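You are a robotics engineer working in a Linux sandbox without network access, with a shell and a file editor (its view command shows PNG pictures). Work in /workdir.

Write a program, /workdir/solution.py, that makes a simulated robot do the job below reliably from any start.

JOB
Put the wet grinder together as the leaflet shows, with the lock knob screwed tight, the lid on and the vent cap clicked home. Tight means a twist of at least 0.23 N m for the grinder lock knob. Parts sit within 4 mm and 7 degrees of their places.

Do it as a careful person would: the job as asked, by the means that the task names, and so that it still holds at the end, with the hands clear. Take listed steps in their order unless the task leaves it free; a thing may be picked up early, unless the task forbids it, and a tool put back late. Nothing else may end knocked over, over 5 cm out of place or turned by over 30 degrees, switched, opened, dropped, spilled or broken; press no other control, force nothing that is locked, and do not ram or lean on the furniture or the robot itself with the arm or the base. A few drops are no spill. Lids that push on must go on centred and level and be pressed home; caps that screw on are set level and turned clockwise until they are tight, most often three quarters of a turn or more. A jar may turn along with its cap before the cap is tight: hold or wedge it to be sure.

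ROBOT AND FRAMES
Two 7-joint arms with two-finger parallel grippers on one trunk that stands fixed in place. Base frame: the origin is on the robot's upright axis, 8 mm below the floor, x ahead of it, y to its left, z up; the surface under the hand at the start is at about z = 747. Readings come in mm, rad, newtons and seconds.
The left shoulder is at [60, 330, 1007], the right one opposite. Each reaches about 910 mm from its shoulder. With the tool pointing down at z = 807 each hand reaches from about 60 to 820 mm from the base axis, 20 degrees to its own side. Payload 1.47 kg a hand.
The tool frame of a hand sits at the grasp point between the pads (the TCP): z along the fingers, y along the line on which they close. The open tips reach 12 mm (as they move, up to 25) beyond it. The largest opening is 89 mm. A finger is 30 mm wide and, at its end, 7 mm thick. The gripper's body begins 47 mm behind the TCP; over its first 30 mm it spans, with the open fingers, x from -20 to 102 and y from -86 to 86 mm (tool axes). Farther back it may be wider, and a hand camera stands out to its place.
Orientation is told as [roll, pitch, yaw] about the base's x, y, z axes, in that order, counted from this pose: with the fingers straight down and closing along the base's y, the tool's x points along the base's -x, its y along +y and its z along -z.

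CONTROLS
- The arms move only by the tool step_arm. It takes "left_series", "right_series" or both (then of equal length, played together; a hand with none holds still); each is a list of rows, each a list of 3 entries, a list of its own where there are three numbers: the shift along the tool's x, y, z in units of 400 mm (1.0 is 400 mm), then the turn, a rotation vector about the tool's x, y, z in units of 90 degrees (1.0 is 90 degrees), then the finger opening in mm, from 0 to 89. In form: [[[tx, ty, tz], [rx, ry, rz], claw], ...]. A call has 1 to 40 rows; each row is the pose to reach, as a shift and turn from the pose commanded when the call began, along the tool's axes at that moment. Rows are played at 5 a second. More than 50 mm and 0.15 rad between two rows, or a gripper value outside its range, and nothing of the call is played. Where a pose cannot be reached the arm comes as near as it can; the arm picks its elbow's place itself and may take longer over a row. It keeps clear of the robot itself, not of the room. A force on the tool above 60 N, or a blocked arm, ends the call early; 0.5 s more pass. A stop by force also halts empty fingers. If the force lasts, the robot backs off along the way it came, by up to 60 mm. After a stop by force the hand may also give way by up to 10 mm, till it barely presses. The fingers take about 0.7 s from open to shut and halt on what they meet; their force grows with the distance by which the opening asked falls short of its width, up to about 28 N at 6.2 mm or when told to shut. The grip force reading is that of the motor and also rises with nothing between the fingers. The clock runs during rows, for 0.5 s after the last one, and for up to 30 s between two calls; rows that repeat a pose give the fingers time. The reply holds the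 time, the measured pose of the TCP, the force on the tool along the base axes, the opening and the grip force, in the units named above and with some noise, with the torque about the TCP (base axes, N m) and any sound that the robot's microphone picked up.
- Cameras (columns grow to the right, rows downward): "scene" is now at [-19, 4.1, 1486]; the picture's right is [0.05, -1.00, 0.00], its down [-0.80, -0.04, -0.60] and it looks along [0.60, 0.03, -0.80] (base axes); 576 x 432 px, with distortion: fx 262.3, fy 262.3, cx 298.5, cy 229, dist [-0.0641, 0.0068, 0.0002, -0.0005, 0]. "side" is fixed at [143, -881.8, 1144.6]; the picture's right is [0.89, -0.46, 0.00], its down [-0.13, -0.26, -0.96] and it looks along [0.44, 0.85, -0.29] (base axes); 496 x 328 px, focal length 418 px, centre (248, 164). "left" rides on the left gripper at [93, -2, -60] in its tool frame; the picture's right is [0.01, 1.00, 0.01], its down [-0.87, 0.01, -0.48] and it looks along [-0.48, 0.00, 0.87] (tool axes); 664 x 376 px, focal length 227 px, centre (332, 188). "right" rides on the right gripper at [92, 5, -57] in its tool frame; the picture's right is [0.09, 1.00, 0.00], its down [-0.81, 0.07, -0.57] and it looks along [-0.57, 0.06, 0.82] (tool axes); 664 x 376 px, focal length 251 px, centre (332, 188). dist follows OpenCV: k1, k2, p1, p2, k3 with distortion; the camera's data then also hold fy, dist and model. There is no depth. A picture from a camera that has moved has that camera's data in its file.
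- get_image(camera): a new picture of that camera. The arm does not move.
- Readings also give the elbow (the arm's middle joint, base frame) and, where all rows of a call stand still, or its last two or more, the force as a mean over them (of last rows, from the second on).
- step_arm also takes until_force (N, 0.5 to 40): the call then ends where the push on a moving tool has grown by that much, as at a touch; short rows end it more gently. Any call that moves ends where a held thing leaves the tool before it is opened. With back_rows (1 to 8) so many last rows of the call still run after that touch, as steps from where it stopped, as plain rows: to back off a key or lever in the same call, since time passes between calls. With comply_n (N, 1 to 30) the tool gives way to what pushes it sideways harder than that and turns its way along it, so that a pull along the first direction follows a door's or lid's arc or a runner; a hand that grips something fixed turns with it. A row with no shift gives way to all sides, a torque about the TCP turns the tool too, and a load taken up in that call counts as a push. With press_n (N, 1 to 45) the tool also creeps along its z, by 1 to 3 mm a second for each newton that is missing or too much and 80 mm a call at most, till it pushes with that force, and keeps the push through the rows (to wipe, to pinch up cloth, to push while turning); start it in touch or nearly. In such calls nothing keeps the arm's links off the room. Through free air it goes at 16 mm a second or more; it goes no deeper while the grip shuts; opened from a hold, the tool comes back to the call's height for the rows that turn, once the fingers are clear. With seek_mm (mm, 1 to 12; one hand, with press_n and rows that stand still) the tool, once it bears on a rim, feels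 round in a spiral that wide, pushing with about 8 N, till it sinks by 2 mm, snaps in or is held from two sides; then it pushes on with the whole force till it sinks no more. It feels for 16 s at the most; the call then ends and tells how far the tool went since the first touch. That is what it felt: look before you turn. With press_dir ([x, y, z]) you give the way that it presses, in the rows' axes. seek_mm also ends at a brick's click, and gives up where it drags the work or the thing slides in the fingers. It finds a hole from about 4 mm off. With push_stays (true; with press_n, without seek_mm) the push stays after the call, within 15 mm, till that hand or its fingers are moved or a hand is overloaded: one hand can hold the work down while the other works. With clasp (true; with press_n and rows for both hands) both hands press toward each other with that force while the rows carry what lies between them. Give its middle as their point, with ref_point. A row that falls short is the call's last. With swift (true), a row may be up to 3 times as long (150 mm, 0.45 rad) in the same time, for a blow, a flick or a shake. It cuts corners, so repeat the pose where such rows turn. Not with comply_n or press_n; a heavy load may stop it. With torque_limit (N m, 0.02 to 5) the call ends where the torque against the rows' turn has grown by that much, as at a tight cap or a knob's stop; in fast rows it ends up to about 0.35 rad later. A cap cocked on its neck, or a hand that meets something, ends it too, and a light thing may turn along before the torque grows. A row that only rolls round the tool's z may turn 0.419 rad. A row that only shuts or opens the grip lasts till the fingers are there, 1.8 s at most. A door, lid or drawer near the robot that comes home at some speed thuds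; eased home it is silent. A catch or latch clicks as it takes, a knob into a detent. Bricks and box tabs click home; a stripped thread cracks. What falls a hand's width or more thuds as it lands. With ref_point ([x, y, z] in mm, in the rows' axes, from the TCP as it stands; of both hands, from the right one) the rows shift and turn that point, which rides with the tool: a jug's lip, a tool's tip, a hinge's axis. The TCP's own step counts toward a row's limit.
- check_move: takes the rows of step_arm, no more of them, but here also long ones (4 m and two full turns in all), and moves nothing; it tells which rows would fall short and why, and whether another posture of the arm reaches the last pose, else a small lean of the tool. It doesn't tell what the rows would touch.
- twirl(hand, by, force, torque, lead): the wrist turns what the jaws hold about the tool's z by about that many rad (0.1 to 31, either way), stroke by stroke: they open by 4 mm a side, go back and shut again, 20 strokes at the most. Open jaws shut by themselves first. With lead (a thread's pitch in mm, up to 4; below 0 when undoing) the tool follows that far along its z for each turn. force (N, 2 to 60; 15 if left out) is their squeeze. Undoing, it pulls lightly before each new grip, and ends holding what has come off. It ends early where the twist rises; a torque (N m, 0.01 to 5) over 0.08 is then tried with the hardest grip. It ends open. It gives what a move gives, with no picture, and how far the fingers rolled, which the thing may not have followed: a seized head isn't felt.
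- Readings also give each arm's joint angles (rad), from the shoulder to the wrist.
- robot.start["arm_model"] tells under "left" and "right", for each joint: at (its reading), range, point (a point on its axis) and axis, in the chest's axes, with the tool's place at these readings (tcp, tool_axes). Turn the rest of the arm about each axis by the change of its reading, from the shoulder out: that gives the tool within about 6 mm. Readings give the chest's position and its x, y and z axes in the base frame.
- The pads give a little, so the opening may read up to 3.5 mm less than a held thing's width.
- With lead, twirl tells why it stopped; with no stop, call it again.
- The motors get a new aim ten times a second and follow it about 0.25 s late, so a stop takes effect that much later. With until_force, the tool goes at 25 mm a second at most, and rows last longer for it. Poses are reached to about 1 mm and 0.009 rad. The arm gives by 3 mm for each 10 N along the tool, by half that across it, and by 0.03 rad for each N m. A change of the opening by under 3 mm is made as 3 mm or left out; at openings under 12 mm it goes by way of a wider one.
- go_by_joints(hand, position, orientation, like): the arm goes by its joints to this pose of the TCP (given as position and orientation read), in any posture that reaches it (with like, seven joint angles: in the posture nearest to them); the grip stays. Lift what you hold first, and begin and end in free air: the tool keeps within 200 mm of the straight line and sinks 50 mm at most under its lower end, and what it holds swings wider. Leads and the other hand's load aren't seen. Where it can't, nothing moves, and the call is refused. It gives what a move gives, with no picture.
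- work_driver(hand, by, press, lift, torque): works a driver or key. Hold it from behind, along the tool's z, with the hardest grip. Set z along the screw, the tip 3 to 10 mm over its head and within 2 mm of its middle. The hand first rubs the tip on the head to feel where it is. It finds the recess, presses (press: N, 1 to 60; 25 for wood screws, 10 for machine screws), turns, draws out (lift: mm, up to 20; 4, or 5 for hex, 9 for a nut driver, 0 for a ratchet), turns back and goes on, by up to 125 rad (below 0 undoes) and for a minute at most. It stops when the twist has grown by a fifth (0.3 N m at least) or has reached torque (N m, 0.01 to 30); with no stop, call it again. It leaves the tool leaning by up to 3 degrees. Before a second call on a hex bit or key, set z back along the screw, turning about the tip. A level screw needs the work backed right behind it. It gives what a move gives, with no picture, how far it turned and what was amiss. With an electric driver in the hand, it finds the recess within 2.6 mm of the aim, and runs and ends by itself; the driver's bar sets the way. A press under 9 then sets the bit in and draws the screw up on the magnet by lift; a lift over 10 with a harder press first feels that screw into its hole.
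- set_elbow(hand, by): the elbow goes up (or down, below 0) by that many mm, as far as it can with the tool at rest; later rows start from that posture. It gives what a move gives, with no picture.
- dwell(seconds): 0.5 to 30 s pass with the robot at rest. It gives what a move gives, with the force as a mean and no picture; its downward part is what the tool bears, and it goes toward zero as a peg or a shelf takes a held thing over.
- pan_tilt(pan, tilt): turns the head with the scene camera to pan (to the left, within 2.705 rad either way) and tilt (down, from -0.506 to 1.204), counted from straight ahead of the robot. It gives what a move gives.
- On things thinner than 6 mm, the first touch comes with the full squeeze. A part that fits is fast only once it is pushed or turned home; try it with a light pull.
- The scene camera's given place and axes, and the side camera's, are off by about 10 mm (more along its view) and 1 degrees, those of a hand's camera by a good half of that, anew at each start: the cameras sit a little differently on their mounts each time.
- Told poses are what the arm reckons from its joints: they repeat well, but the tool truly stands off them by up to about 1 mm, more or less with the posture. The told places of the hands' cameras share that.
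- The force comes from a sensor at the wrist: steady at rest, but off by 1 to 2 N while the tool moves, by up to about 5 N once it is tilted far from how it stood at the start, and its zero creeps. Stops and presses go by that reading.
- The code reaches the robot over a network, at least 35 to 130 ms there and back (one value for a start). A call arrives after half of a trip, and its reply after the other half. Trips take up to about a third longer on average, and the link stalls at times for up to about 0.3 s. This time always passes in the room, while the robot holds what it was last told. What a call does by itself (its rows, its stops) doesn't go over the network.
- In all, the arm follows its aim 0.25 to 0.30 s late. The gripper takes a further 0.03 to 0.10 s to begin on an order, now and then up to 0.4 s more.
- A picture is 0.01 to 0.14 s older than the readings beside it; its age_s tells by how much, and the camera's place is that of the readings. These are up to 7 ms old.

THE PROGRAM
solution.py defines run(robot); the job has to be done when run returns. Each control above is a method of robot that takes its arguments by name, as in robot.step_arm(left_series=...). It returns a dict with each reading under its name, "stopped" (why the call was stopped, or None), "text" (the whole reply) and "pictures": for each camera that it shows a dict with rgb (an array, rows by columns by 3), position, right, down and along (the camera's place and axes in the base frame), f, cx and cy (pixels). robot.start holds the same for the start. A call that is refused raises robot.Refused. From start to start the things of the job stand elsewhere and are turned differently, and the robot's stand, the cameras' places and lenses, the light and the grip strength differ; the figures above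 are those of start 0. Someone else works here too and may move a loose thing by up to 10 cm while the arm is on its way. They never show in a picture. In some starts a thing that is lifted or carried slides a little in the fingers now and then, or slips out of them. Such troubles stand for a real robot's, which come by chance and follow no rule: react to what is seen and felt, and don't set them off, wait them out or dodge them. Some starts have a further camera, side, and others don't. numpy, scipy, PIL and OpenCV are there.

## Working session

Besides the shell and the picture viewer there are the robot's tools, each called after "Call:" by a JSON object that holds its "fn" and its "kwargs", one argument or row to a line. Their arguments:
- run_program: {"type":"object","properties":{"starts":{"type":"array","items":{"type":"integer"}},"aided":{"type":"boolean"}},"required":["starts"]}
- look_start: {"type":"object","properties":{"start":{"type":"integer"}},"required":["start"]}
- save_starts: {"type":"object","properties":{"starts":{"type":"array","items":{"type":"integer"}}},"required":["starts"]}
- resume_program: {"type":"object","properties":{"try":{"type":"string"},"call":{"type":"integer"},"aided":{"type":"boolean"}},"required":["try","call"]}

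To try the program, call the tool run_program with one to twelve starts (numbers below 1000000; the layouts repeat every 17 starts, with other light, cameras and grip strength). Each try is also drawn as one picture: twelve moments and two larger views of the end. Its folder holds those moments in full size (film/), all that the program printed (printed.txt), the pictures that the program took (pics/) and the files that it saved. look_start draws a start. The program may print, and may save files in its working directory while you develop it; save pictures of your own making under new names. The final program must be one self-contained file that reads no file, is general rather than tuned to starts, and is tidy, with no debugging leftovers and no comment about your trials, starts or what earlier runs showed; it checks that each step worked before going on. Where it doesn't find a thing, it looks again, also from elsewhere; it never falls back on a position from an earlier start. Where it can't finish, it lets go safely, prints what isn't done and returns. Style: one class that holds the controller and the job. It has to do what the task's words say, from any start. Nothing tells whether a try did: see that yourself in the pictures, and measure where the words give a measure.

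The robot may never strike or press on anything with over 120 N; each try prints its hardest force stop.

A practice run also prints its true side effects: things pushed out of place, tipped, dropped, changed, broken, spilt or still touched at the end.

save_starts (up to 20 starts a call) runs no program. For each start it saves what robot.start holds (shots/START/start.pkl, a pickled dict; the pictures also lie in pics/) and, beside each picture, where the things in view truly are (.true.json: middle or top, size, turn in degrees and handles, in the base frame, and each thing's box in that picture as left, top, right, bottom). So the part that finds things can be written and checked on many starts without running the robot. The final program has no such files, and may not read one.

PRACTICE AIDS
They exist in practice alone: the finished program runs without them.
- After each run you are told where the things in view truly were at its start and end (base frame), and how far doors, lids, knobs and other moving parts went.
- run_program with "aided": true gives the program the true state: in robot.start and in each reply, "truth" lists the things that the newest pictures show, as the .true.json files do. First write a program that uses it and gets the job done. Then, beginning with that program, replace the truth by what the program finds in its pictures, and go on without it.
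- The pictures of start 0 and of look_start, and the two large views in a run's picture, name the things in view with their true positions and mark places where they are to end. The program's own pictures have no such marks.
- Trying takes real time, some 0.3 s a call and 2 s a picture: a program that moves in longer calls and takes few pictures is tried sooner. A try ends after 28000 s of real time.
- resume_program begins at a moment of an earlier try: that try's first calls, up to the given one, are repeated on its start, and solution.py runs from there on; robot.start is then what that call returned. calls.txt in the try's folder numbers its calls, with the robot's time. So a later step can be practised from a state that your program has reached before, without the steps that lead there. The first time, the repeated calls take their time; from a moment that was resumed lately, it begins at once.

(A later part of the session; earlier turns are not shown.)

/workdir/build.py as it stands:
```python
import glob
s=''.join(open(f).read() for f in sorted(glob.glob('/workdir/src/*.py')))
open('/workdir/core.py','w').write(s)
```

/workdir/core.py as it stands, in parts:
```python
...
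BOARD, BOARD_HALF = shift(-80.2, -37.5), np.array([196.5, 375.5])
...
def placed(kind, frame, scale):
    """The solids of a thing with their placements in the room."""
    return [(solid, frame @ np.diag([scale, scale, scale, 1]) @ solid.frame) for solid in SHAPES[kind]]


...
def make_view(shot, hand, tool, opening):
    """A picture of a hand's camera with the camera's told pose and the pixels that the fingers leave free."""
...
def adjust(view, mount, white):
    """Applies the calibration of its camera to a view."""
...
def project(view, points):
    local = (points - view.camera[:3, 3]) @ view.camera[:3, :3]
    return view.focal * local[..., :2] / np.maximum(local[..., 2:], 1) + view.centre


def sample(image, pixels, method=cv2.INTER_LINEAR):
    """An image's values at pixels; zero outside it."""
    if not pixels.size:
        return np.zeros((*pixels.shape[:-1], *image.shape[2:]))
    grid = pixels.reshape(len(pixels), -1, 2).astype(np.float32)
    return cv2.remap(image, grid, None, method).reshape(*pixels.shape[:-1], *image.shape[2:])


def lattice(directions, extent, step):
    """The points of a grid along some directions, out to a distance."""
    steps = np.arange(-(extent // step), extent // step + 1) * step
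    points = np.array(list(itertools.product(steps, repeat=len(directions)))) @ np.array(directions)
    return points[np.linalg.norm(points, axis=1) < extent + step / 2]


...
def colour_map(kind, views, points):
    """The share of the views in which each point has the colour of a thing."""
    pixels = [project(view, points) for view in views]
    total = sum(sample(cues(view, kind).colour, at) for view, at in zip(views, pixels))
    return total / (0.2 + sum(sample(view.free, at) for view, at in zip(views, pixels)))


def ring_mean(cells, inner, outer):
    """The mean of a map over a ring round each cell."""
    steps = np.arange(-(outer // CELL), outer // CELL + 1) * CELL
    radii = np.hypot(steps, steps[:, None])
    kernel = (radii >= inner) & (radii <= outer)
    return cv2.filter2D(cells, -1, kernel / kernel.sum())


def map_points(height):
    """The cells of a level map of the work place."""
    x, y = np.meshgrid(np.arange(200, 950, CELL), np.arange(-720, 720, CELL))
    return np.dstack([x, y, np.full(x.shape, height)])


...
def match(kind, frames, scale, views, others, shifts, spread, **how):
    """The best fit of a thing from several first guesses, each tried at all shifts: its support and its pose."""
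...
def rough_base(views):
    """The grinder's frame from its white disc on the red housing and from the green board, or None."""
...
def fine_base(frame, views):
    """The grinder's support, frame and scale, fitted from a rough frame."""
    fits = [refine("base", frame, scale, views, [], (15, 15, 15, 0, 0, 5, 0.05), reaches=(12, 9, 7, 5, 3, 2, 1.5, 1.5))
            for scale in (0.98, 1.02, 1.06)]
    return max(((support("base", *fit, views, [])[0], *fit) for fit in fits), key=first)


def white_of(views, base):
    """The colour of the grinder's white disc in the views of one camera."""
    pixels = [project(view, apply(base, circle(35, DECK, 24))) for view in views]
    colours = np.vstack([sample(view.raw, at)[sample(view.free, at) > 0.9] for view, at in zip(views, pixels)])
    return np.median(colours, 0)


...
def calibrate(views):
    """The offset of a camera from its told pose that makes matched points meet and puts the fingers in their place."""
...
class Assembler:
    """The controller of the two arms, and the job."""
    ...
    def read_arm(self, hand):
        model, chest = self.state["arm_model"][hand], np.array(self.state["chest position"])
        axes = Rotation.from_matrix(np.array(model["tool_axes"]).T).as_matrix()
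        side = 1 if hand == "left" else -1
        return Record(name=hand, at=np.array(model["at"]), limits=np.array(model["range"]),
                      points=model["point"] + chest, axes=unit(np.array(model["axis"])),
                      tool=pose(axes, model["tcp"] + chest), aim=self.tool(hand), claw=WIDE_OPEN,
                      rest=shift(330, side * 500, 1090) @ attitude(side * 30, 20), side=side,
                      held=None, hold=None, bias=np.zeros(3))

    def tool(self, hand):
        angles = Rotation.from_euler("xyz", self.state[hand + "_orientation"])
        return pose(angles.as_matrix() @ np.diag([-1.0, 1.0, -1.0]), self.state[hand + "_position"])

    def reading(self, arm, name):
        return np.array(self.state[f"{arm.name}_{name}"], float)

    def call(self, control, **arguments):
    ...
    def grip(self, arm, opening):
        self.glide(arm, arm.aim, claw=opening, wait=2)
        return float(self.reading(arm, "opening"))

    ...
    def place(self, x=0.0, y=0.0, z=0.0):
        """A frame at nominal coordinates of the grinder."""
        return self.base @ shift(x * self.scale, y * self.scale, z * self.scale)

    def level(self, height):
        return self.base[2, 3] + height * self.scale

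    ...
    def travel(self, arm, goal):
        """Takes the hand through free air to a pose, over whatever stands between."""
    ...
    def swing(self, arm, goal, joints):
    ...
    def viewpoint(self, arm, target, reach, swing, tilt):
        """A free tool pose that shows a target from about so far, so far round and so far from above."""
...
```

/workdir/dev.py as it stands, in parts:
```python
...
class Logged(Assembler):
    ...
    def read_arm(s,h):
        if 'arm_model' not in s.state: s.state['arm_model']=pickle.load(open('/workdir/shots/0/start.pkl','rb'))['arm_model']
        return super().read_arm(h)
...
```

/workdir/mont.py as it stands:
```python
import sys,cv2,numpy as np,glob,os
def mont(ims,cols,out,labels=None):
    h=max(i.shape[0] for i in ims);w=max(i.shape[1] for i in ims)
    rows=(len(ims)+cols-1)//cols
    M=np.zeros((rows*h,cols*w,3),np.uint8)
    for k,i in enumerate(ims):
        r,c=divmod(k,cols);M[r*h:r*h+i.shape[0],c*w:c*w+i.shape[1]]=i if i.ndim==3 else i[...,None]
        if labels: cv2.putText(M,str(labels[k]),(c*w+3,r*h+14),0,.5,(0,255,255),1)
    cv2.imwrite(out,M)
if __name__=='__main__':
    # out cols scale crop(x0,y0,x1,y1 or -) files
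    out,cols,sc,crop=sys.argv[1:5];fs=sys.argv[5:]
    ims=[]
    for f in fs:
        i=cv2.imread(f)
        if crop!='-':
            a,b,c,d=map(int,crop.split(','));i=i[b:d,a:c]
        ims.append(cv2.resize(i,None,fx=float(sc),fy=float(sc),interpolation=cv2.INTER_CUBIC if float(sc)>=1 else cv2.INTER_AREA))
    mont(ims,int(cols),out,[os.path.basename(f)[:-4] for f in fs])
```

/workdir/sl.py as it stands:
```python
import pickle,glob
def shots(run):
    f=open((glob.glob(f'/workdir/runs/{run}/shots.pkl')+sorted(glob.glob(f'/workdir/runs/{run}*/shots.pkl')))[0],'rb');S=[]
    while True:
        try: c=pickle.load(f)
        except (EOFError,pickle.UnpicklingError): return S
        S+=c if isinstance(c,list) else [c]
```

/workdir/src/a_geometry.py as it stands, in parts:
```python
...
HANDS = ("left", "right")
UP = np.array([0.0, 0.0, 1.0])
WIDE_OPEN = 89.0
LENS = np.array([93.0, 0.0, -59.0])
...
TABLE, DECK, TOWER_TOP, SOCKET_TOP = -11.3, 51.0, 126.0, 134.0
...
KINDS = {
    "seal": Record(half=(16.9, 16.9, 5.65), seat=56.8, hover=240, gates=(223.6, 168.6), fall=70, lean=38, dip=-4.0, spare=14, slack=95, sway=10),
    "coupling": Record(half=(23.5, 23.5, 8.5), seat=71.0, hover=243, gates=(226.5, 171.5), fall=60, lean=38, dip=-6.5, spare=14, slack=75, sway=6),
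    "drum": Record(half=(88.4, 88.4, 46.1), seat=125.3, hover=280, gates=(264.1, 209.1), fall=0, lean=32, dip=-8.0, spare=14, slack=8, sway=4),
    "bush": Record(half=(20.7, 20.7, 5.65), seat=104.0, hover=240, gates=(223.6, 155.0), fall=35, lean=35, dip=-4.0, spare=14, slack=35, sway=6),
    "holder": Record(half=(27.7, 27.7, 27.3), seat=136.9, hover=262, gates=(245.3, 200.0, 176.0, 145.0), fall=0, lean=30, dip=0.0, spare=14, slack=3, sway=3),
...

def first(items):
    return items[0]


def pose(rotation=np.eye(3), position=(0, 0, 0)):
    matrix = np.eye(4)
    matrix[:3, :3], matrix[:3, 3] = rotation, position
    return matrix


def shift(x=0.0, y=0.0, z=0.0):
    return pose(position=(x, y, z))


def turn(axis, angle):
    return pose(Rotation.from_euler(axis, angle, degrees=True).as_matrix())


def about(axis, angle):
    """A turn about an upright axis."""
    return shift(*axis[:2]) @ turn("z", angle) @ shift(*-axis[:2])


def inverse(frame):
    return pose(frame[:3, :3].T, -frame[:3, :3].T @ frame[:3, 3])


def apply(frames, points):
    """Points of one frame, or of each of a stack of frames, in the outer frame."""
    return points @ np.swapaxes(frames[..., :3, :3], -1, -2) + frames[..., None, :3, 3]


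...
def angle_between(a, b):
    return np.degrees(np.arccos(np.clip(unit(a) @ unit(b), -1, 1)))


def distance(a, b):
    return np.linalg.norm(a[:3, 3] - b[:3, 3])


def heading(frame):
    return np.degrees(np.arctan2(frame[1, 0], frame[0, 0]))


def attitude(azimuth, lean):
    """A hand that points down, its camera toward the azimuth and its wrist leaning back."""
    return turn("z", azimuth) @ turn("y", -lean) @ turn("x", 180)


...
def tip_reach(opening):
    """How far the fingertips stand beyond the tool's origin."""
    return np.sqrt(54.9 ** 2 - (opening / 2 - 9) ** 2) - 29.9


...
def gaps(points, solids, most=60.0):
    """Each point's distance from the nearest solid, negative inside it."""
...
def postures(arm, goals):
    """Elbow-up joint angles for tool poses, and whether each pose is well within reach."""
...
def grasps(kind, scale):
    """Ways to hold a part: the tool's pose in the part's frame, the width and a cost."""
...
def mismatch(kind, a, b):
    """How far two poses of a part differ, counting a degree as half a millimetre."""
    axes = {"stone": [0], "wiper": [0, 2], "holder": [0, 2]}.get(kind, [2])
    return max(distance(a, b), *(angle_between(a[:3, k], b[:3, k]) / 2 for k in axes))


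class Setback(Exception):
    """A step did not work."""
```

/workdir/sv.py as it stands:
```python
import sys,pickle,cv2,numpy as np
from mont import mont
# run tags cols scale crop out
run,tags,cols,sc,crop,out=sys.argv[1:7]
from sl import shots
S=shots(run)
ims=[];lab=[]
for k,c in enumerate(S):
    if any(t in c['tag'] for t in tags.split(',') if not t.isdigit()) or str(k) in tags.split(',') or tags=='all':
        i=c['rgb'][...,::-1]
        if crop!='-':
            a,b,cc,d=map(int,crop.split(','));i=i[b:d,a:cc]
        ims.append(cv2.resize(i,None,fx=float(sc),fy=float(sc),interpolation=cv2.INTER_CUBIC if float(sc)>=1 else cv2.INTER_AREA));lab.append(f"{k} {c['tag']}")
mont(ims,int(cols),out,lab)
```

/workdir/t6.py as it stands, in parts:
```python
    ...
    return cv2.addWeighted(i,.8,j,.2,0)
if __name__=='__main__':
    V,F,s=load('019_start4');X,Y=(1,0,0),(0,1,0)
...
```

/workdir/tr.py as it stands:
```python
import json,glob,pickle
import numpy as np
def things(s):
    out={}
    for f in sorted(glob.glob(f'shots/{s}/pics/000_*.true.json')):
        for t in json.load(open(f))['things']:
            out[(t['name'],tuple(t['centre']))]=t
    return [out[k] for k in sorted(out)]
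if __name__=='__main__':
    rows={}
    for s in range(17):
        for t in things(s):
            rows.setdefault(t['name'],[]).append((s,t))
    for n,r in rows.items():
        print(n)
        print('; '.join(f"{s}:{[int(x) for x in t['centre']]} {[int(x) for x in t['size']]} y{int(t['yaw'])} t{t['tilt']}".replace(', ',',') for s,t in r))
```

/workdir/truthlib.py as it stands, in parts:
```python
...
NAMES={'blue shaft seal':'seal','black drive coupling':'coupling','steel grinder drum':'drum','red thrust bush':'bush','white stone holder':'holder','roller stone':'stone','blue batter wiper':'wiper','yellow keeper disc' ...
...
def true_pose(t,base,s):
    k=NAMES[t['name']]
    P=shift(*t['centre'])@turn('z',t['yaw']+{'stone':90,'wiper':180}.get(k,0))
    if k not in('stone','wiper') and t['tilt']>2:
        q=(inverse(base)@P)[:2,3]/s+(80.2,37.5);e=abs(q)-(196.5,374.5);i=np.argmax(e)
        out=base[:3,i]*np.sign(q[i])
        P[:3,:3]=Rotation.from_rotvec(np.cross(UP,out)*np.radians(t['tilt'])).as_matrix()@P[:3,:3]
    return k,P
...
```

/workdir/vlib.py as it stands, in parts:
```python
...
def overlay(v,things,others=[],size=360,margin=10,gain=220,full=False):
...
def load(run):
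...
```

```bash
cd /workdir && cat > src/d_sight.py <<'E'

    # Seeing

    def picture(self, arm):
        """A view from a hand's camera, taken at rest."""
        self.call("dwell", seconds=0.5)
        shot = self.call("get_image", camera=arm.name)["pictures"][arm.name]
        view = make_view(shot, arm.name, self.tool(arm.name), float(self.reading(arm, "opening")))
        return adjust(view, arm.mount, arm.white)

    def looks(self, arm, *wishes):
        """Views from those of some viewpoints that the hand can get to."""
        views = []
        for wish in wishes:
            try:
                self.travel(arm, self.viewpoint(arm, *wish))
            except Setback as setback:
                print(f"A view is left out: {setback}.")
                continue
            if not arm.held and arm.claw < WIDE_OPEN:
                self.grip(arm, WIDE_OPEN)
            views.append(self.picture(arm))
        return views

    def tour(self, arm, swing=0):
        """Views of the grinder and of the hand's side of the table."""
        k = arm.side
        wishes = ((-60, -40, 50, 400, -60 * k, 15), (-60, -40, 50, 400, 45 * k, 25), (-200, 60 * k - 35, 0, 330, 20 * k, 10),
                  (-170, 310 * k - 35, 0, 340, 0, 15), (-20, 330 * k - 35, 30, 340, -20 * k, 20))
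        return self.looks(arm, *[(self.place(x, y, z)[:3, 3], reach, around + swing, tilt) for x, y, z, reach, around, tilt in wishes])

    def scenery(self, without=None):
        """The placed solids that can hide something."""
        solids = placed("base", self.base, self.scale)[1:]
        for part in self.parts:
            if part is not without and part.pose is not None:
                solids += placed(part.kind, part.pose, self.scale)
        return solids

    def survey(self):
        """Finds the grinder, calibrates the hands' cameras on the scene and finds the parts."""
        views = []
        for arm in self.arms.values():
            self.swing(arm, arm.rest, postures(arm, arm.rest)[0][0])
        for arm in self.arms.values():
            own = []
            for y, azimuth in ((200, -15), (120, 0), (280, -35)):
                spot = shift(430, y * arm.side, 1090) @ attitude(azimuth * arm.side, 45)
                self.swing(arm, spot, postures(arm, spot)[0][0])
                own.append(self.picture(arm))
                self.base = rough_base(views + own)
                if self.base is not None:
                    break
            else:
                raise Setback("the grinder's base is not to be seen")
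            own += self.tour(arm)
            self.travel(arm, arm.rest)
            arm.mount, arm.white = calibrate(own), white_of(own, self.base)
            views += [adjust(view, arm.mount, arm.white) for view in own]
        _, self.base, self.scale = fine_base(self.base, views)
        for kind in SEARCH_ORDER:
            self.parts.append(Record(kind=kind, pose=None, done=False))
            self.find(self.parts[-1], views)

    def rests(self, kind, spot, fallen=False):
        """The ways in which a part can rest about a spot: for each its poses and how loosely they hold."""
        radius, _, height = np.array(KINDS[kind].half) * self.scale
        board, step = self.base[2, 3], -TABLE * self.scale
        local = apply(inverse(self.base), spot)[0, :2] - BOARD[:2, 3] * self.scale
        beyond = abs(local) - BOARD_HALF * self.scale
        outward = self.base[:3, beyond.argmax()] * np.sign(local[beyond.argmax()])
        spins = [turn("z", angle) for angle in range(0, KINDS[kind].period, 10)]
        grounds = [board] * bool(beyond.max() < 12) + [board - step] * bool(beyond.max() > min(radius, height) - 12)
        found = [([shift(*spot[:2], ground + height) @ spin for spin in spins], LEVEL) for ground in grounds]
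        if -10 < beyond.max() < radius + 12:
            frames = []
            for span in np.linspace(max(radius, 1.4 * step), max(2 * radius, 1.5 * step), 7):
                tilt = np.arcsin(step / span)
                out = (span - radius) * np.cos(tilt) + height * np.sin(tilt) - beyond.max()
                middle = (*(spot + out * outward)[:2], board - step + radius * np.sin(tilt) + height * np.cos(tilt))
                if abs(out) < 12:
                    frames += [pose(Rotation.from_rotvec(np.cross(UP, outward) * tilt).as_matrix(), middle) @ spin for spin in spins]
            found += [(frames, TILTED)] * bool(frames)
        if fallen:
            lying = [turn("z", angle) @ turn(axis, 90) for angle in range(0, 360, 10) for axis in "xy"[:1 + (kind == "holder")]]
            found += [([shift(*spot[:2], ground + radius) @ frame for frame in lying], TILTED) for ground in grounds]
        return found

    def find(self, part, views, fallen=False):
        """Searches the views for a part, wherever it lies. Tells whether it was found."""
        kind, half = part.kind, np.array(KINDS[part.kind].half) * self.scale
        radius = 25.5 * self.scale if kind == "lid" else half[0]
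        points = map_points(self.base[2, 3] + 1.8 * half[2])
        solids = self.solids(without=part)
        points[..., 2] += TABLE * (gaps(map_points(self.level(-5)), solids[1:2]) > 0)
        colour = colour_map(kind, views, points) * (gaps(points - 5 * UP, solids[2:]) > 0)
        merit = ring_mean(colour, 0, radius + 1) - ring_mean(colour, radius + 4, 1.5 * radius + 8)
        others, fits, least = self.scenery(without=part), [(0, None)], 0.35 * merit.max()
        shifts = lattice(np.eye(3)[:2], min(6 + 0.4 * radius, 18), 1.5)
        for _ in range(6):
            spot, worth = points.reshape(-1, 3)[merit.argmax()], merit.max()
            if worth < max(least, 0.03):
                break
            merit[np.linalg.norm(points - spot, axis=2) < 12 + radius / 2] = 0
            showing = [view for view in views if sample(view.free, project(view, spot[None]))[0] > 0.5]
            near = sorted(showing, key=lambda view: np.linalg.norm(view.camera[:3, 3] - spot))[:5]
            for frames, spread in self.rests(kind, spot, fallen):
                fits.append(match(kind, frames, self.scale, near, others, shifts, spread))
                DEBUG.append((kind, worth, *fits[-1]))
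        score, frame = max(fits, key=first)
        if score > KINDS[kind].plain:
            part.pose = frame
        return score > KINDS[kind].plain
E
python - <<'E'
p='src/a_geometry.py';s=open(p).read()
import re
for k,per in dict(seal=1,coupling=30,drum=1,bush=1,holder=180,stone=360,wiper=360,keeper=1,spring=1,collar=1,knob=40,lid=1,vent=1).items():
    s=re.sub(r'(    "%s": Record\(.*sway=\d+)\)'%k,r'\1, period=%d, plain=0.1)'%per,s)
s=s.replace('''

def first(items)''','''SEARCH_ORDER = ("drum", "wiper", "wiper", "keeper", "bush", "seal", "lid", "holder", "stone", "stone",
                "coupling", "vent", "knob", "collar", "spring")

# How far a fit may move a part: shifts, turns and scale.
LEVEL, TILTED = (5, 5, 0, 0, 0, 8, 0), (5, 5, 1.5, 5, 5, 8, 0)
DEBUG = []


def first(items)''')
open(p,'w').write(s)
p='src/c_arm.py';s=open(p).read()
s=s.replace("held=None, hold=None, bias=np.zeros(3))","held=None, hold=None, bias=np.zeros(3), mount=pose(), white=None)")
open(p,'w').write(s)
E
python build.py; cat > t10.py <<'E'
from vlib import *
import core
class R: start=pickle.load(open('shots/0/start.pkl','rb'))
def errs(k,P,T):
    c=[Q for kk,Q in T if kk==k]
    if not c or P is None: return None
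    Q=min(c,key=lambda Q:distance(Q,P));y=angle_between(P[:3,0],Q[:3,0]) if k in('stone','wiper','holder') else 0
    return np.r_[(P-Q)[:3,3],angle_between(P[:3,2],UP),angle_between(Q[:3,2],UP),min(y,180-y) if k=='holder' else y].round(1)
if __name__=='__main__':
  for run in sys.argv[1:]:
    V,F,s=load(run);V=[v for v in V if 'survey' in v.tag]
    T=[true_pose(t,F,s) for v in V for t in v.truth if t['name'] in NAMES]
    A=Assembler(R);A.base,A.scale=F,s;t=time.time();print(run)
    for k in SEARCH_ORDER:
        DEBUG.clear();A.parts.append(Record(kind=k,pose=None,done=False));A.find(A.parts[-1],V);P=A.parts[-1].pose
        e=errs(k,P,T);good=[d for d in DEBUG if errs(k,d[3],T) is not None and np.linalg.norm(errs(k,d[3],T)[:2])<12];bad=[d for d in DEBUG if not any(d is g for g in good)]
        f=lambda L:'%.2f/%.2f'%max([d[1:3] for d in L],key=lambda d:d[1]) if L else '-'
        print(f'  {k:9}',e,f(good),f(bad),'' if e is not None and np.linalg.norm(e[:3])<2.5 and e[5]<4 and abs(e[3]-e[4])<4 else '<<<<')
    print(round(time.time()-t))
E
(python t10.py 019_start1 019_start3 > v/o1.txt &  python t10.py 019_start4 019_start5 >v/o2.txt; wait); cat v/o1.txt v/o2.txt
```

```text
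019_start1
  drum      [-1.2  0.1 -1.2  0.   0.   0. ] 0.74/0.34 0.45/0.11 
  wiper     [ 1.   0.3 -1.5  0.   0.   0.7] 0.25/0.37 - 
  wiper     [ 0.5  0.6 -1.5  0.   0.   0.2] 0.40/0.38 - 
  keeper    [ 0.5 -0.2 -1.   0.   0.   0. ] 0.72/0.55 - 
  bush      [ 0.4  0.  -1.5  0.   0.   0. ] 0.50/0.66 0.27/0.16 
  seal      [ 0.2  0.2 -2.1 31.9 33.   0. ] 0.75/0.57 - 
  lid       [ 0.9 -0.1 -1.8  0.   0.   0. ] 0.28/0.23 0.20/0.01 
  holder    [ 0.5  0.2 -0.9  0.   0.   0.4] 0.70/0.38 0.70/0.04 
  stone     [ 0.1 -0.1 -1.   0.   0.   1.1] 0.66/0.26 0.44/0.13 
  stone     [ 0.1  0.7 -1.   0.   0.   0.6] 0.67/0.21 0.44/0.13 
  coupling  [ 0.3 -0.4 -1.5  0.   0.   0. ] 0.74/0.31 0.42/0.09 
  vent      [ 0.5 -0.1 -1.6  0.   0.   0. ] 0.92/0.60 0.36/0.14 
  knob      [ 0.5  1.3 -1.5  0.   0.   0. ] 0.71/0.27 0.51/0.17 
  collar    [ 0.1  0.1 -1.   0.   0.   0. ] 0.81/0.51 - 
  spring    [ 0.4  0.6 -1.6  0.   0.   0. ] 0.59/0.28 0.43/0.19 
34
019_start3
019_start4
  drum      [-1.5  0.3 -1.2  0.   0.   0. ] 0.78/0.34 0.62/0.07 
  wiper     [-0.4  1.2 -1.8  0.   0.   0.4] 0.30/0.38 - 
  wiper     [-0.4  1.2 -1.8  0.   0.   0.3] 0.41/0.38 - 
  keeper    [-0.7  0.  -2.2  0.   0.   0. ] 0.91/0.58 - 
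  bush      [-0.9  1.5 -2.1  0.   0.   0. ] 0.70/0.57 0.32/0.10 <<<<
  seal      [-0.7  1.4 -1.8  0.   0.   0. ] 0.79/0.65 - 
  lid       [ 0.3 -0.1 -1.8  0.   0.   0. ] 0.33/0.25 0.28/0.02 
  holder    [-0.9  1.  -2.1  0.   0.   0.4] 0.60/0.34 0.43/0.06 
  stone     [-0.   1.1 -1.3  0.   0.   0.2] 0.63/0.23 0.41/0.12 
  stone     [-0.2  0.  -1.3  0.   0.   0.6] 0.66/0.23 0.38/0.19 
  coupling  [-0.8  1.  -2.3  0.   0.   0. ] 0.81/0.38 0.42/0.11 <<<<
  vent      [ 0.1  0.6 -1.9  0.   0.   0. ] 0.85/0.59 0.48/0.17 
  knob      [ 0.3 -0.7 -2.2  0.   0.   0. ] 0.74/0.24 0.52/0.21 
  collar    [-0.9  0.1 -2.2  0.   0.   0. ] 0.69/0.38 - 
  spring    [-0.9 -0.1 -2.1  0.   0.   0. ] 0.69/0.34 0.48/0.17 
33
019_start5
  drum      [-1.8 -1.   0.5  0.   0.   0. ] 0.75/0.34 0.47/0.06 
  wiper     [ 0.5  0.8 -0.2  0.   0.   0.6] 0.47/0.36 - 
  wiper     [ 0.5  0.8 -0.2  0.   0.   0.6] 0.31/0.36 0.17/0.09 
  keeper    [ 0.3 -0.1  0.2  0.   0.   0. ] 0.76/0.50 - 
  bush      [ 1.3 -0.7 -0.4  0.   0.   0. ] 0.54/0.62 0.20/0.07 
  seal      [1.2 0.2 0.2 0.  0.  0. ] 0.71/0.59 - 
  lid       [ 0.3 -0.1 -0.2  0.   0.   0. ] 0.34/0.21 0.16/0.02 
  holder    [0.2 0.3 0.5 0.  0.  0.2] 0.71/0.35 0.35/0.09 
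  stone     [ 0.6 -0.6  0.3  0.   0.   0. ] 0.57/0.24 0.39/0.14 
  stone     [0.  0.4 0.3 0.  0.  0.1] 0.64/0.23 0.39/0.14 
  coupling  [ 0.2 -0.8  0.5  0.   0.   0. ] 0.69/0.30 0.43/0.17 
  vent      [0.  1.  0.1 0.  0.  0. ] 0.84/0.53 0.36/0.12 
  knob      [-0.3  1.   0.3  0.   0.   0. ] 0.68/0.26 0.39/0.21 
  collar    [0.8 0.8 0.2 0.  0.  0. ] 0.71/0.50 - 
  spring    [1.1 1.3 0.4 0.  0.  0. ] 0.66/0.24 0.48/0.08 
32Traceback (most recent call last):
  File "/workdir/t10.py", line 15, in <module>
    DEBUG.clear();A.parts.append(Record(kind=k,pose=None,done=False));A.find(A.parts[-1],V);P=A.parts[-1].pose
                                                                      ~~~~~~^^^^^^^^^^^^^^^
  File "/workdir/core.py", line 953, in find
    fits.append(match(kind, frames, self.scale, near, others, shifts, spread))
                ~~~~~^^^^^^^^^^^^^^^^^^^^^^^^^^^^^^^^^^^^^^^^^^^^^^^^^^^^^^^^
  File "/workdir/core.py", line 556, in match
    fits = [refine(kind, frame, scale, views, others, spread, **how)[0] for _, frame in sorted(guesses, key=first)[-2:]]
            ~~~~~~^^^^^^^^^^^^^^^^^^^^^^^^^^^^^^^^^^^^^^^^^^^^^^^^^^
  File "/workdir/core.py", line 538, in refine
    rows, offsets, weights = np.vstack(rows), np.concatenate(offsets), np.concatenate(weights)
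                             ~~~~~~~~~^^^^^^
    return _nx.concatenate(arrs, 0, dtype=dtype, casting=casting)
           ~~~~~~~~~~~~~~~^^^^^^^^^^^^^^^^^^^^^^^^^^^^^^^^^^^^^^^
ValueError: need at least one array to concatenate
```

```bash
cd /workdir && python - <<'E'
p='src/d_sight.py';s=open(p).read()
s=s.replace('''            for frames, spread in self.rests(kind, spot, fallen):
                fits.append(match(kind, frames, self.scale, near, others, shifts, spread))
                DEBUG.append((kind, worth, *fits[-1]))
        score, frame = max(fits, key=first)
        if score > KINDS[kind].plain:
            part.pose = frame
        return score > KINDS[kind].plain
''','''            for frames, spread in self.rests(kind, spot, fallen) if near else ():
                score, frame = match(kind, frames, self.scale, near, others, shifts, spread)
                doubts = sum(distance(frame, decoy) < 10 for decoy in part.decoys)
                DEBUG.append((kind, worth, score, frame))
                if score > KINDS[kind].plain:
                    fits.append((score * worth ** 1.5 * 0.6 ** doubts, frame))
        if fits:
            part.pose = max(fits, key=first)[1]
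        return bool(fits)

    def sight(self, part, view):
        """Fits the pose of a part that is at rest to a view from close by."""
        spec = KINDS[part.kind]
        frames = [about(part.pose[:3, 3], angle) @ part.pose for angle in range(-15, 16, 3) if abs(angle) < spec.period]
        spread = LEVEL if part.pose[2, 2] > 0.9999 else (5, 5, 0.1, 0.5, 0.5, 8, 0)
        score, frame = match(part.kind, frames, self.scale, [view], self.scenery(without=part), lattice(PLAN, 8, 1), spread)
        self.trace("sight", part.kind, score, frame)
        if score < spec.plain:
            part.decoys.append(part.pose)
            raise Setback(f"the {part.kind} is not where it was")
        part.pose = frame

    def sight_held(self, arm, view):
        """Fits the pose of the held part in the fingers to a view."""
        kind, axes, believed = arm.held.kind, view.tool[:3, :3], view.tool @ arm.hold
        spins = range(0, KINDS[kind].period, 5) if kind in ("coupling", "knob") else [0]
        tips = view.tool @ shift(z=tip_reach(arm.width))
        frames = [tips @ turn("y", lean) @ inverse(tips) @ believed @ turn("z", spin) for lean in range(-12, 13, 4) for spin in spins]
        score, frame = match(kind, frames, self.scale, [view], [], lattice(axes.T[::2], 8, 1), (1, 0.03, 1, 0.1, 1, 0.1, 0), axes=axes)
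        if kind not in ("holder", "wiper"):
            k = 0 if kind == "stone" else 2
            frame = pose(Rotation.align_vectors(frame[:3, k], believed[:3, k])[0].as_matrix() @ believed[:3, :3], frame[:3, 3])
        self.trace("held", kind, score, frame)
        if score > KINDS[kind].plain:
            arm.hold = inverse(view.tool) @ frame

    def sight_base(self, view):
        """Follows the grinder, and all that stands on its board, where the board has slid."""
        others = [solid for part in self.parts if part.pose is not None for solid in placed(part.kind, part.pose, self.scale)]
        score, frame = match("base", [self.base], self.scale, [view], others, lattice(PLAN, 10, 1), (5, 5, 0, 0, 0, 0.1, 0))
        self.trace("base", "base", score, frame)
        if score < 0.15:
            raise Setback("the grinder is not where it was")
        self.move_base(frame)

    def move_base(self, frame):
        for part in self.parts:
            if part.pose is not None and gaps(np.r_[part.pose[:2, 3], 0], self.solids()[1:2]) < 0:
                part.pose = frame @ inverse(self.base) @ part.pose
        self.base = frame
''').replace("[(0, None)], 0.35","[], 0.35").replace("lattice(np.eye(3)[:2]","lattice(PLAN").replace("done=False))","done=False, decoys=[]))")
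open(p,'w').write(s)
p='src/a_geometry.py';s=open(p).read()
s=s.replace('''UP = np.array([0.0, 0.0, 1.0])
''','''PLAN, UP = np.eye(3)[:2], np.eye(3)[2]
''')
open(p,'w').write(s)
E
sed -i 's/done=False))/done=False,decoys=[]))/' t10.py
python build.py; cat > t11.py <<'E'
from t10 import *
class A(Assembler):
    def trace(s,what,kind,score,frame): s.last=(score,frame)
ims=[];lab=[]
for run in sys.argv[1:]:
    V,F,s=load(run);print(run)
    for v in V:
        w=v.tag.split()
        if len(w)<2 or w[1] not in('above','look') : continue
        k=w[0];T=[true_pose(t,F,s) for t in v.truth if t['name'] in NAMES]
        a=A(R);a.base,a.scale=F,s;a.parts=[Record(kind=kk,pose=P,decoys=[]) for kk,P in T]
        part=min([p for p in a.parts if p.kind==k],key=lambda p:np.linalg.norm((p.pose-v.tool)[:3,3]));P=part.pose;t=time.time()
        if w[1]=='above':
            try: a.sight(part,v)
            except Setback: pass
            print(f'  {k:9}above',round(a.last[0],2),errs(k,a.last[1],T))
        else:
            arm=a.arms[v.cam];arm.held=part;arm.width=v.opening
            H=[inverse(h.tool) for h in grasps(k,s)];ax=0 if k=='stone' else 2
            arm.hold=min(H,key=lambda H:mismatch(k,v.tool@H,P if k in('stone','wiper') else shift(*P[:3,3])@(turn('z',heading(P)+(180 if (v.tool@H)[:3,0]@P[:3,0]<0 else 0)))))
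            B=v.tool@arm.hold;a.sight_held(arm,v);sc,G=a.last;part.pose=G
            try: a.sight_base(v)
            except Setback: pass
            print(f'  {k:9}held',round(sc,2),errs(k,G,T),'nominal',(B-P)[:3,3].round(1),'| base',round(a.last[0],2),vec(inverse(F)@a.last[1])[[0,1,5]],round(time.time()-t,1))
            ims.append(overlay(v,[(k,G,s),('base',a.last[1],s)],[x for p in a.parts for x in placed(p.kind,p.pose,s)],size=376,full=True)[:,130:530]);lab.append(v.tag)
mont(ims,4,'v/a.png',lab)
E
(python t10.py 019_start3 017_start2 017_start7 017_start10 | grep -E "start|<<<|knob|spring" > v/o1.txt &  python t11.py 012_start0 013 015 016  >v/o2.txt 2>&1; wait); cat v/o1.txt v/o2.txt
```

```text
019_start3
  drum      [-1.8 -1.6 -2.1  0.   0.   0. ] 0.77/0.32 0.42/0.08 <<<<
  wiper     [-0.8  0.5 -2.9  0.   0.   0.3] 0.19/0.38 0.14/0.13 <<<<
  keeper    [-1.9  1.5 -1.5  0.   0.   0. ] 0.84/0.47 - <<<<
  lid       None - 0.29/0.03 <<<<
  vent      [-1.6  0.8 -2.2  0.   0.   0. ] 0.86/0.55 0.31/0.09 <<<<
  knob      [-2.   0.3 -1.4  0.   0.   0. ] 0.74/0.28 0.32/0.18 
  collar    [-1.9  1.1 -1.5  0.   0.   0. ] 0.57/0.43 - <<<<
  spring    [-1.7  0.1 -2.3  0.   0.   0. ] 0.68/0.21 0.61/0.06 <<<<
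017_start2
  knob      [ 0.4  0.7 -1.8  0.  10.   0. ] 0.72/0.24 0.28/0.08 <<<<
  spring    [ 1.1  0.  -0.4  0.   0.   0. ] 0.60/0.27 0.48/0.17 
017_start7
  knob      [ 1.   0.9 -0.4  0.   0.   0. ] 0.73/0.23 0.33/0.13 
  spring    [-0.7 -0.6 -0.4  0.   0.   0. ] 0.72/0.21 0.47/0.17 
017_start10
  knob      [ 0.   0.4 -0.6  0.   0.   0. ] 0.42/0.27 0.27/0.16 
  spring    [-0.1 -0.8 -0.5  0.   0.   0. ] 0.68/0.20 0.51/0.10 
012_start0
  seal     above 0.6 [ 0.8  0.4 -0.   0.   0.   0. ]
  coupling above 0.38 [ 0.7 -0.2  0.  23.1 23.   0. ]
  drum     above 0.57 [-0.2  1.3  0.   0.   0.   0. ]
  bush     above 0.64 [ 0.8  0.2 -0.   0.   0.   0. ]
  holder   above 0.47 [-0.1 -0.  -0.   0.   0.   0.5]
  stone    above 0.17 [ 0.5  0.9 -0.   0.   0.   0.7]
  stone    above 0.22 [ 0.5 -2.  -0.   0.   0.   0.4]
  wiper    above 0.45 [ 0.3 -0.2 -0.   0.   0.   0.2]
  keeper   above 0.57 [ 0.5  0.7 -0.   0.   0.   0. ]
  spring   above 0.37 [ 0.2 -0.1 -0.   0.   0.   0. ]
  collar   above 0.43 [-0.1 -0.7 -0.   0.   0.   0. ]
013
  knob     above 0.18 [ 1.5  0.3 -0.  10.2 10.   0. ]
015
  vent     above 0.56 [-0.4 -0.1 -0.   0.   0.   0. ]
  lid      above 0.25 [-0.3 -0.2 -0.   0.   0.   0. ]
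016
  lid      above 0.26 [ 0.2 -0.2 -0.   0.   0.   0. ]
Traceback (most recent call last):
  File "/workdir/t11.py", line 26, in <module>
    mont(ims,4,'v/a.png',lab)
    ~~~~^^^^^^^^^^^^^^^^^^^^^
  File "/workdir/mont.py", line 3, in mont
    h=max(i.shape[0] for i in ims);w=max(i.shape[1] for i in ims)
ValueError: max() iterable argument is empty
```

```bash
cd /workdir && sed -i "s/not in('above','look') :/not in('above','look' if run[:3]>'016' else 'hover') :/" t11.py && python t11.py 012_start0 013 015 016 019_start4 | grep -v above; python sv.py 019_start3 6,8,10,11 2 1 - v/b.png
```

```text
012_start0
  seal     held 0.37 [ 0.3 -1.1 -0.6  4.9  0.   0. ] nominal [ 0.  -2.3  0.8] | base 0.56 [ 0.46 -0.02 -0.06] 0.2
  coupling held 0.26 [ 0.1 -0.7 -1.5  4.6  0.   0. ] nominal [ 1.1 -0.7  0.7] | base 0.56 [ 0.42 -0.04 -0.05] 0.3
  drum     held 0.5 [ 1.1 -1.  -0.2  1.2  3.   0. ] nominal [-0.6  0.8  2.2] | base 0.46 [0.02 5.37 0.  ] 0.3
  bush     held 0.39 [ 0.3 -1.3 -0.8  3.8  0.   0. ] nominal [-0.4 -2.4 -0.2] | base 0.44 [ 1.16 -1.48 -0.11] 0.2
  holder   held 0.29 [ 0.2  3.1 -2.5  8.1  0.   8.1] nominal [0.2 1.2 0.7] | base 0.51 [ 1.65  3.61 -0.04] 0.3
  stone    held 0.19 [ 0.2 -1.2  0.6  3.7  0.   3.7] nominal [0.3 1.  0.7] | base 0.34 [ 0.04 -0.36 -0.06] 0.3
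  stone    held 0.21 [0.7 2.  0.7 4.2 0.  4.2] nominal [0.6 0.4 1.1] | base 0.34 [0.24 0.55 0.15] 0.3
  wiper    held 0.31 [ 3.  -0.4 -7.1  1.2  0.   1.2] nominal [-0.8 -0.4 -0.9] | base 0.42 [-0.86  2.77  0.02] 0.3
  keeper   held 0.49 [-1.3  0.3 -3.8  2.7  0.   0. ] nominal [-1.2  0.3  0. ] | base 0.49 [-0.2  -0.42  0.01] 0.3
  spring   held 0.2 [-0.3  0.4  3.3  1.1  0.   0. ] nominal [-0.7  0.6  0.4] | base 0.42 [0.43 0.14 0.03] 0.3
  collar   held 0.32 [-1.  -1.2 -3.7  4.3  0.   0. ] nominal [ 0.1 -0.7  1. ] | base 0.47 [ 0.68 -0.65 -0.05] 0.3
013
  knob     held 0.25 [-4.3 -0.6 -1.1 14.8  0.   0. ] nominal [ 0.3  0.6 -1. ] | base 0.46 [-0.3  -0.22  0.01] 0.3
015
  vent     held 0.54 [-0.4  0.7 -2.8  0.4  0.   0. ] nominal [-0.   0.5  0.1] | base 0.53 [-0.94  4.22 -0.02] 0.2
016
  lid      held 0.21 [ 0.1 -1.  -0.2  0.2  0.   0. ] nominal [-0.6 -1.5  0.2] | base 0.42 [ 0.9  -1.56 -0.1 ] 0.3
  lid      held 0.21 [ 0.6 -0.4 -0.4  0.4  0.   0. ] nominal [-0.1 -0.9 -0.1] | base 0.45 [ 0.62 -1.37 -0.08] 0.3
019_start4
  seal     held 0.47 [-0.4  0.1 -4.6  2.6  0.   0. ] nominal [-0.3  0.1 -0.4] | base 0.49 [-0.31 -1.09 -0.03] 0.2
  coupling held 0.42 [ 0.2  0.1 -1.3  2.7  0.   0. ] nominal [ 0.4 -0.4  0.2] | base 0.35 [-0.77 -2.08 -0.05] 0.3
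  drum     held 0.52 [ 1.1 -0.3  1.8  0.4  0.   0. ] nominal [ 0.4 -0.4 -0.2] | base 0.2 [-5.5   0.73 -0.  ] 0.3
  bush     held 0.43 [-0.8 -1.  -2.2  3.7  0.   0. ] nominal [-0.2 -0.6  1.5] | base 0.45 [-1.15 -0.5   0.01] 0.2
```

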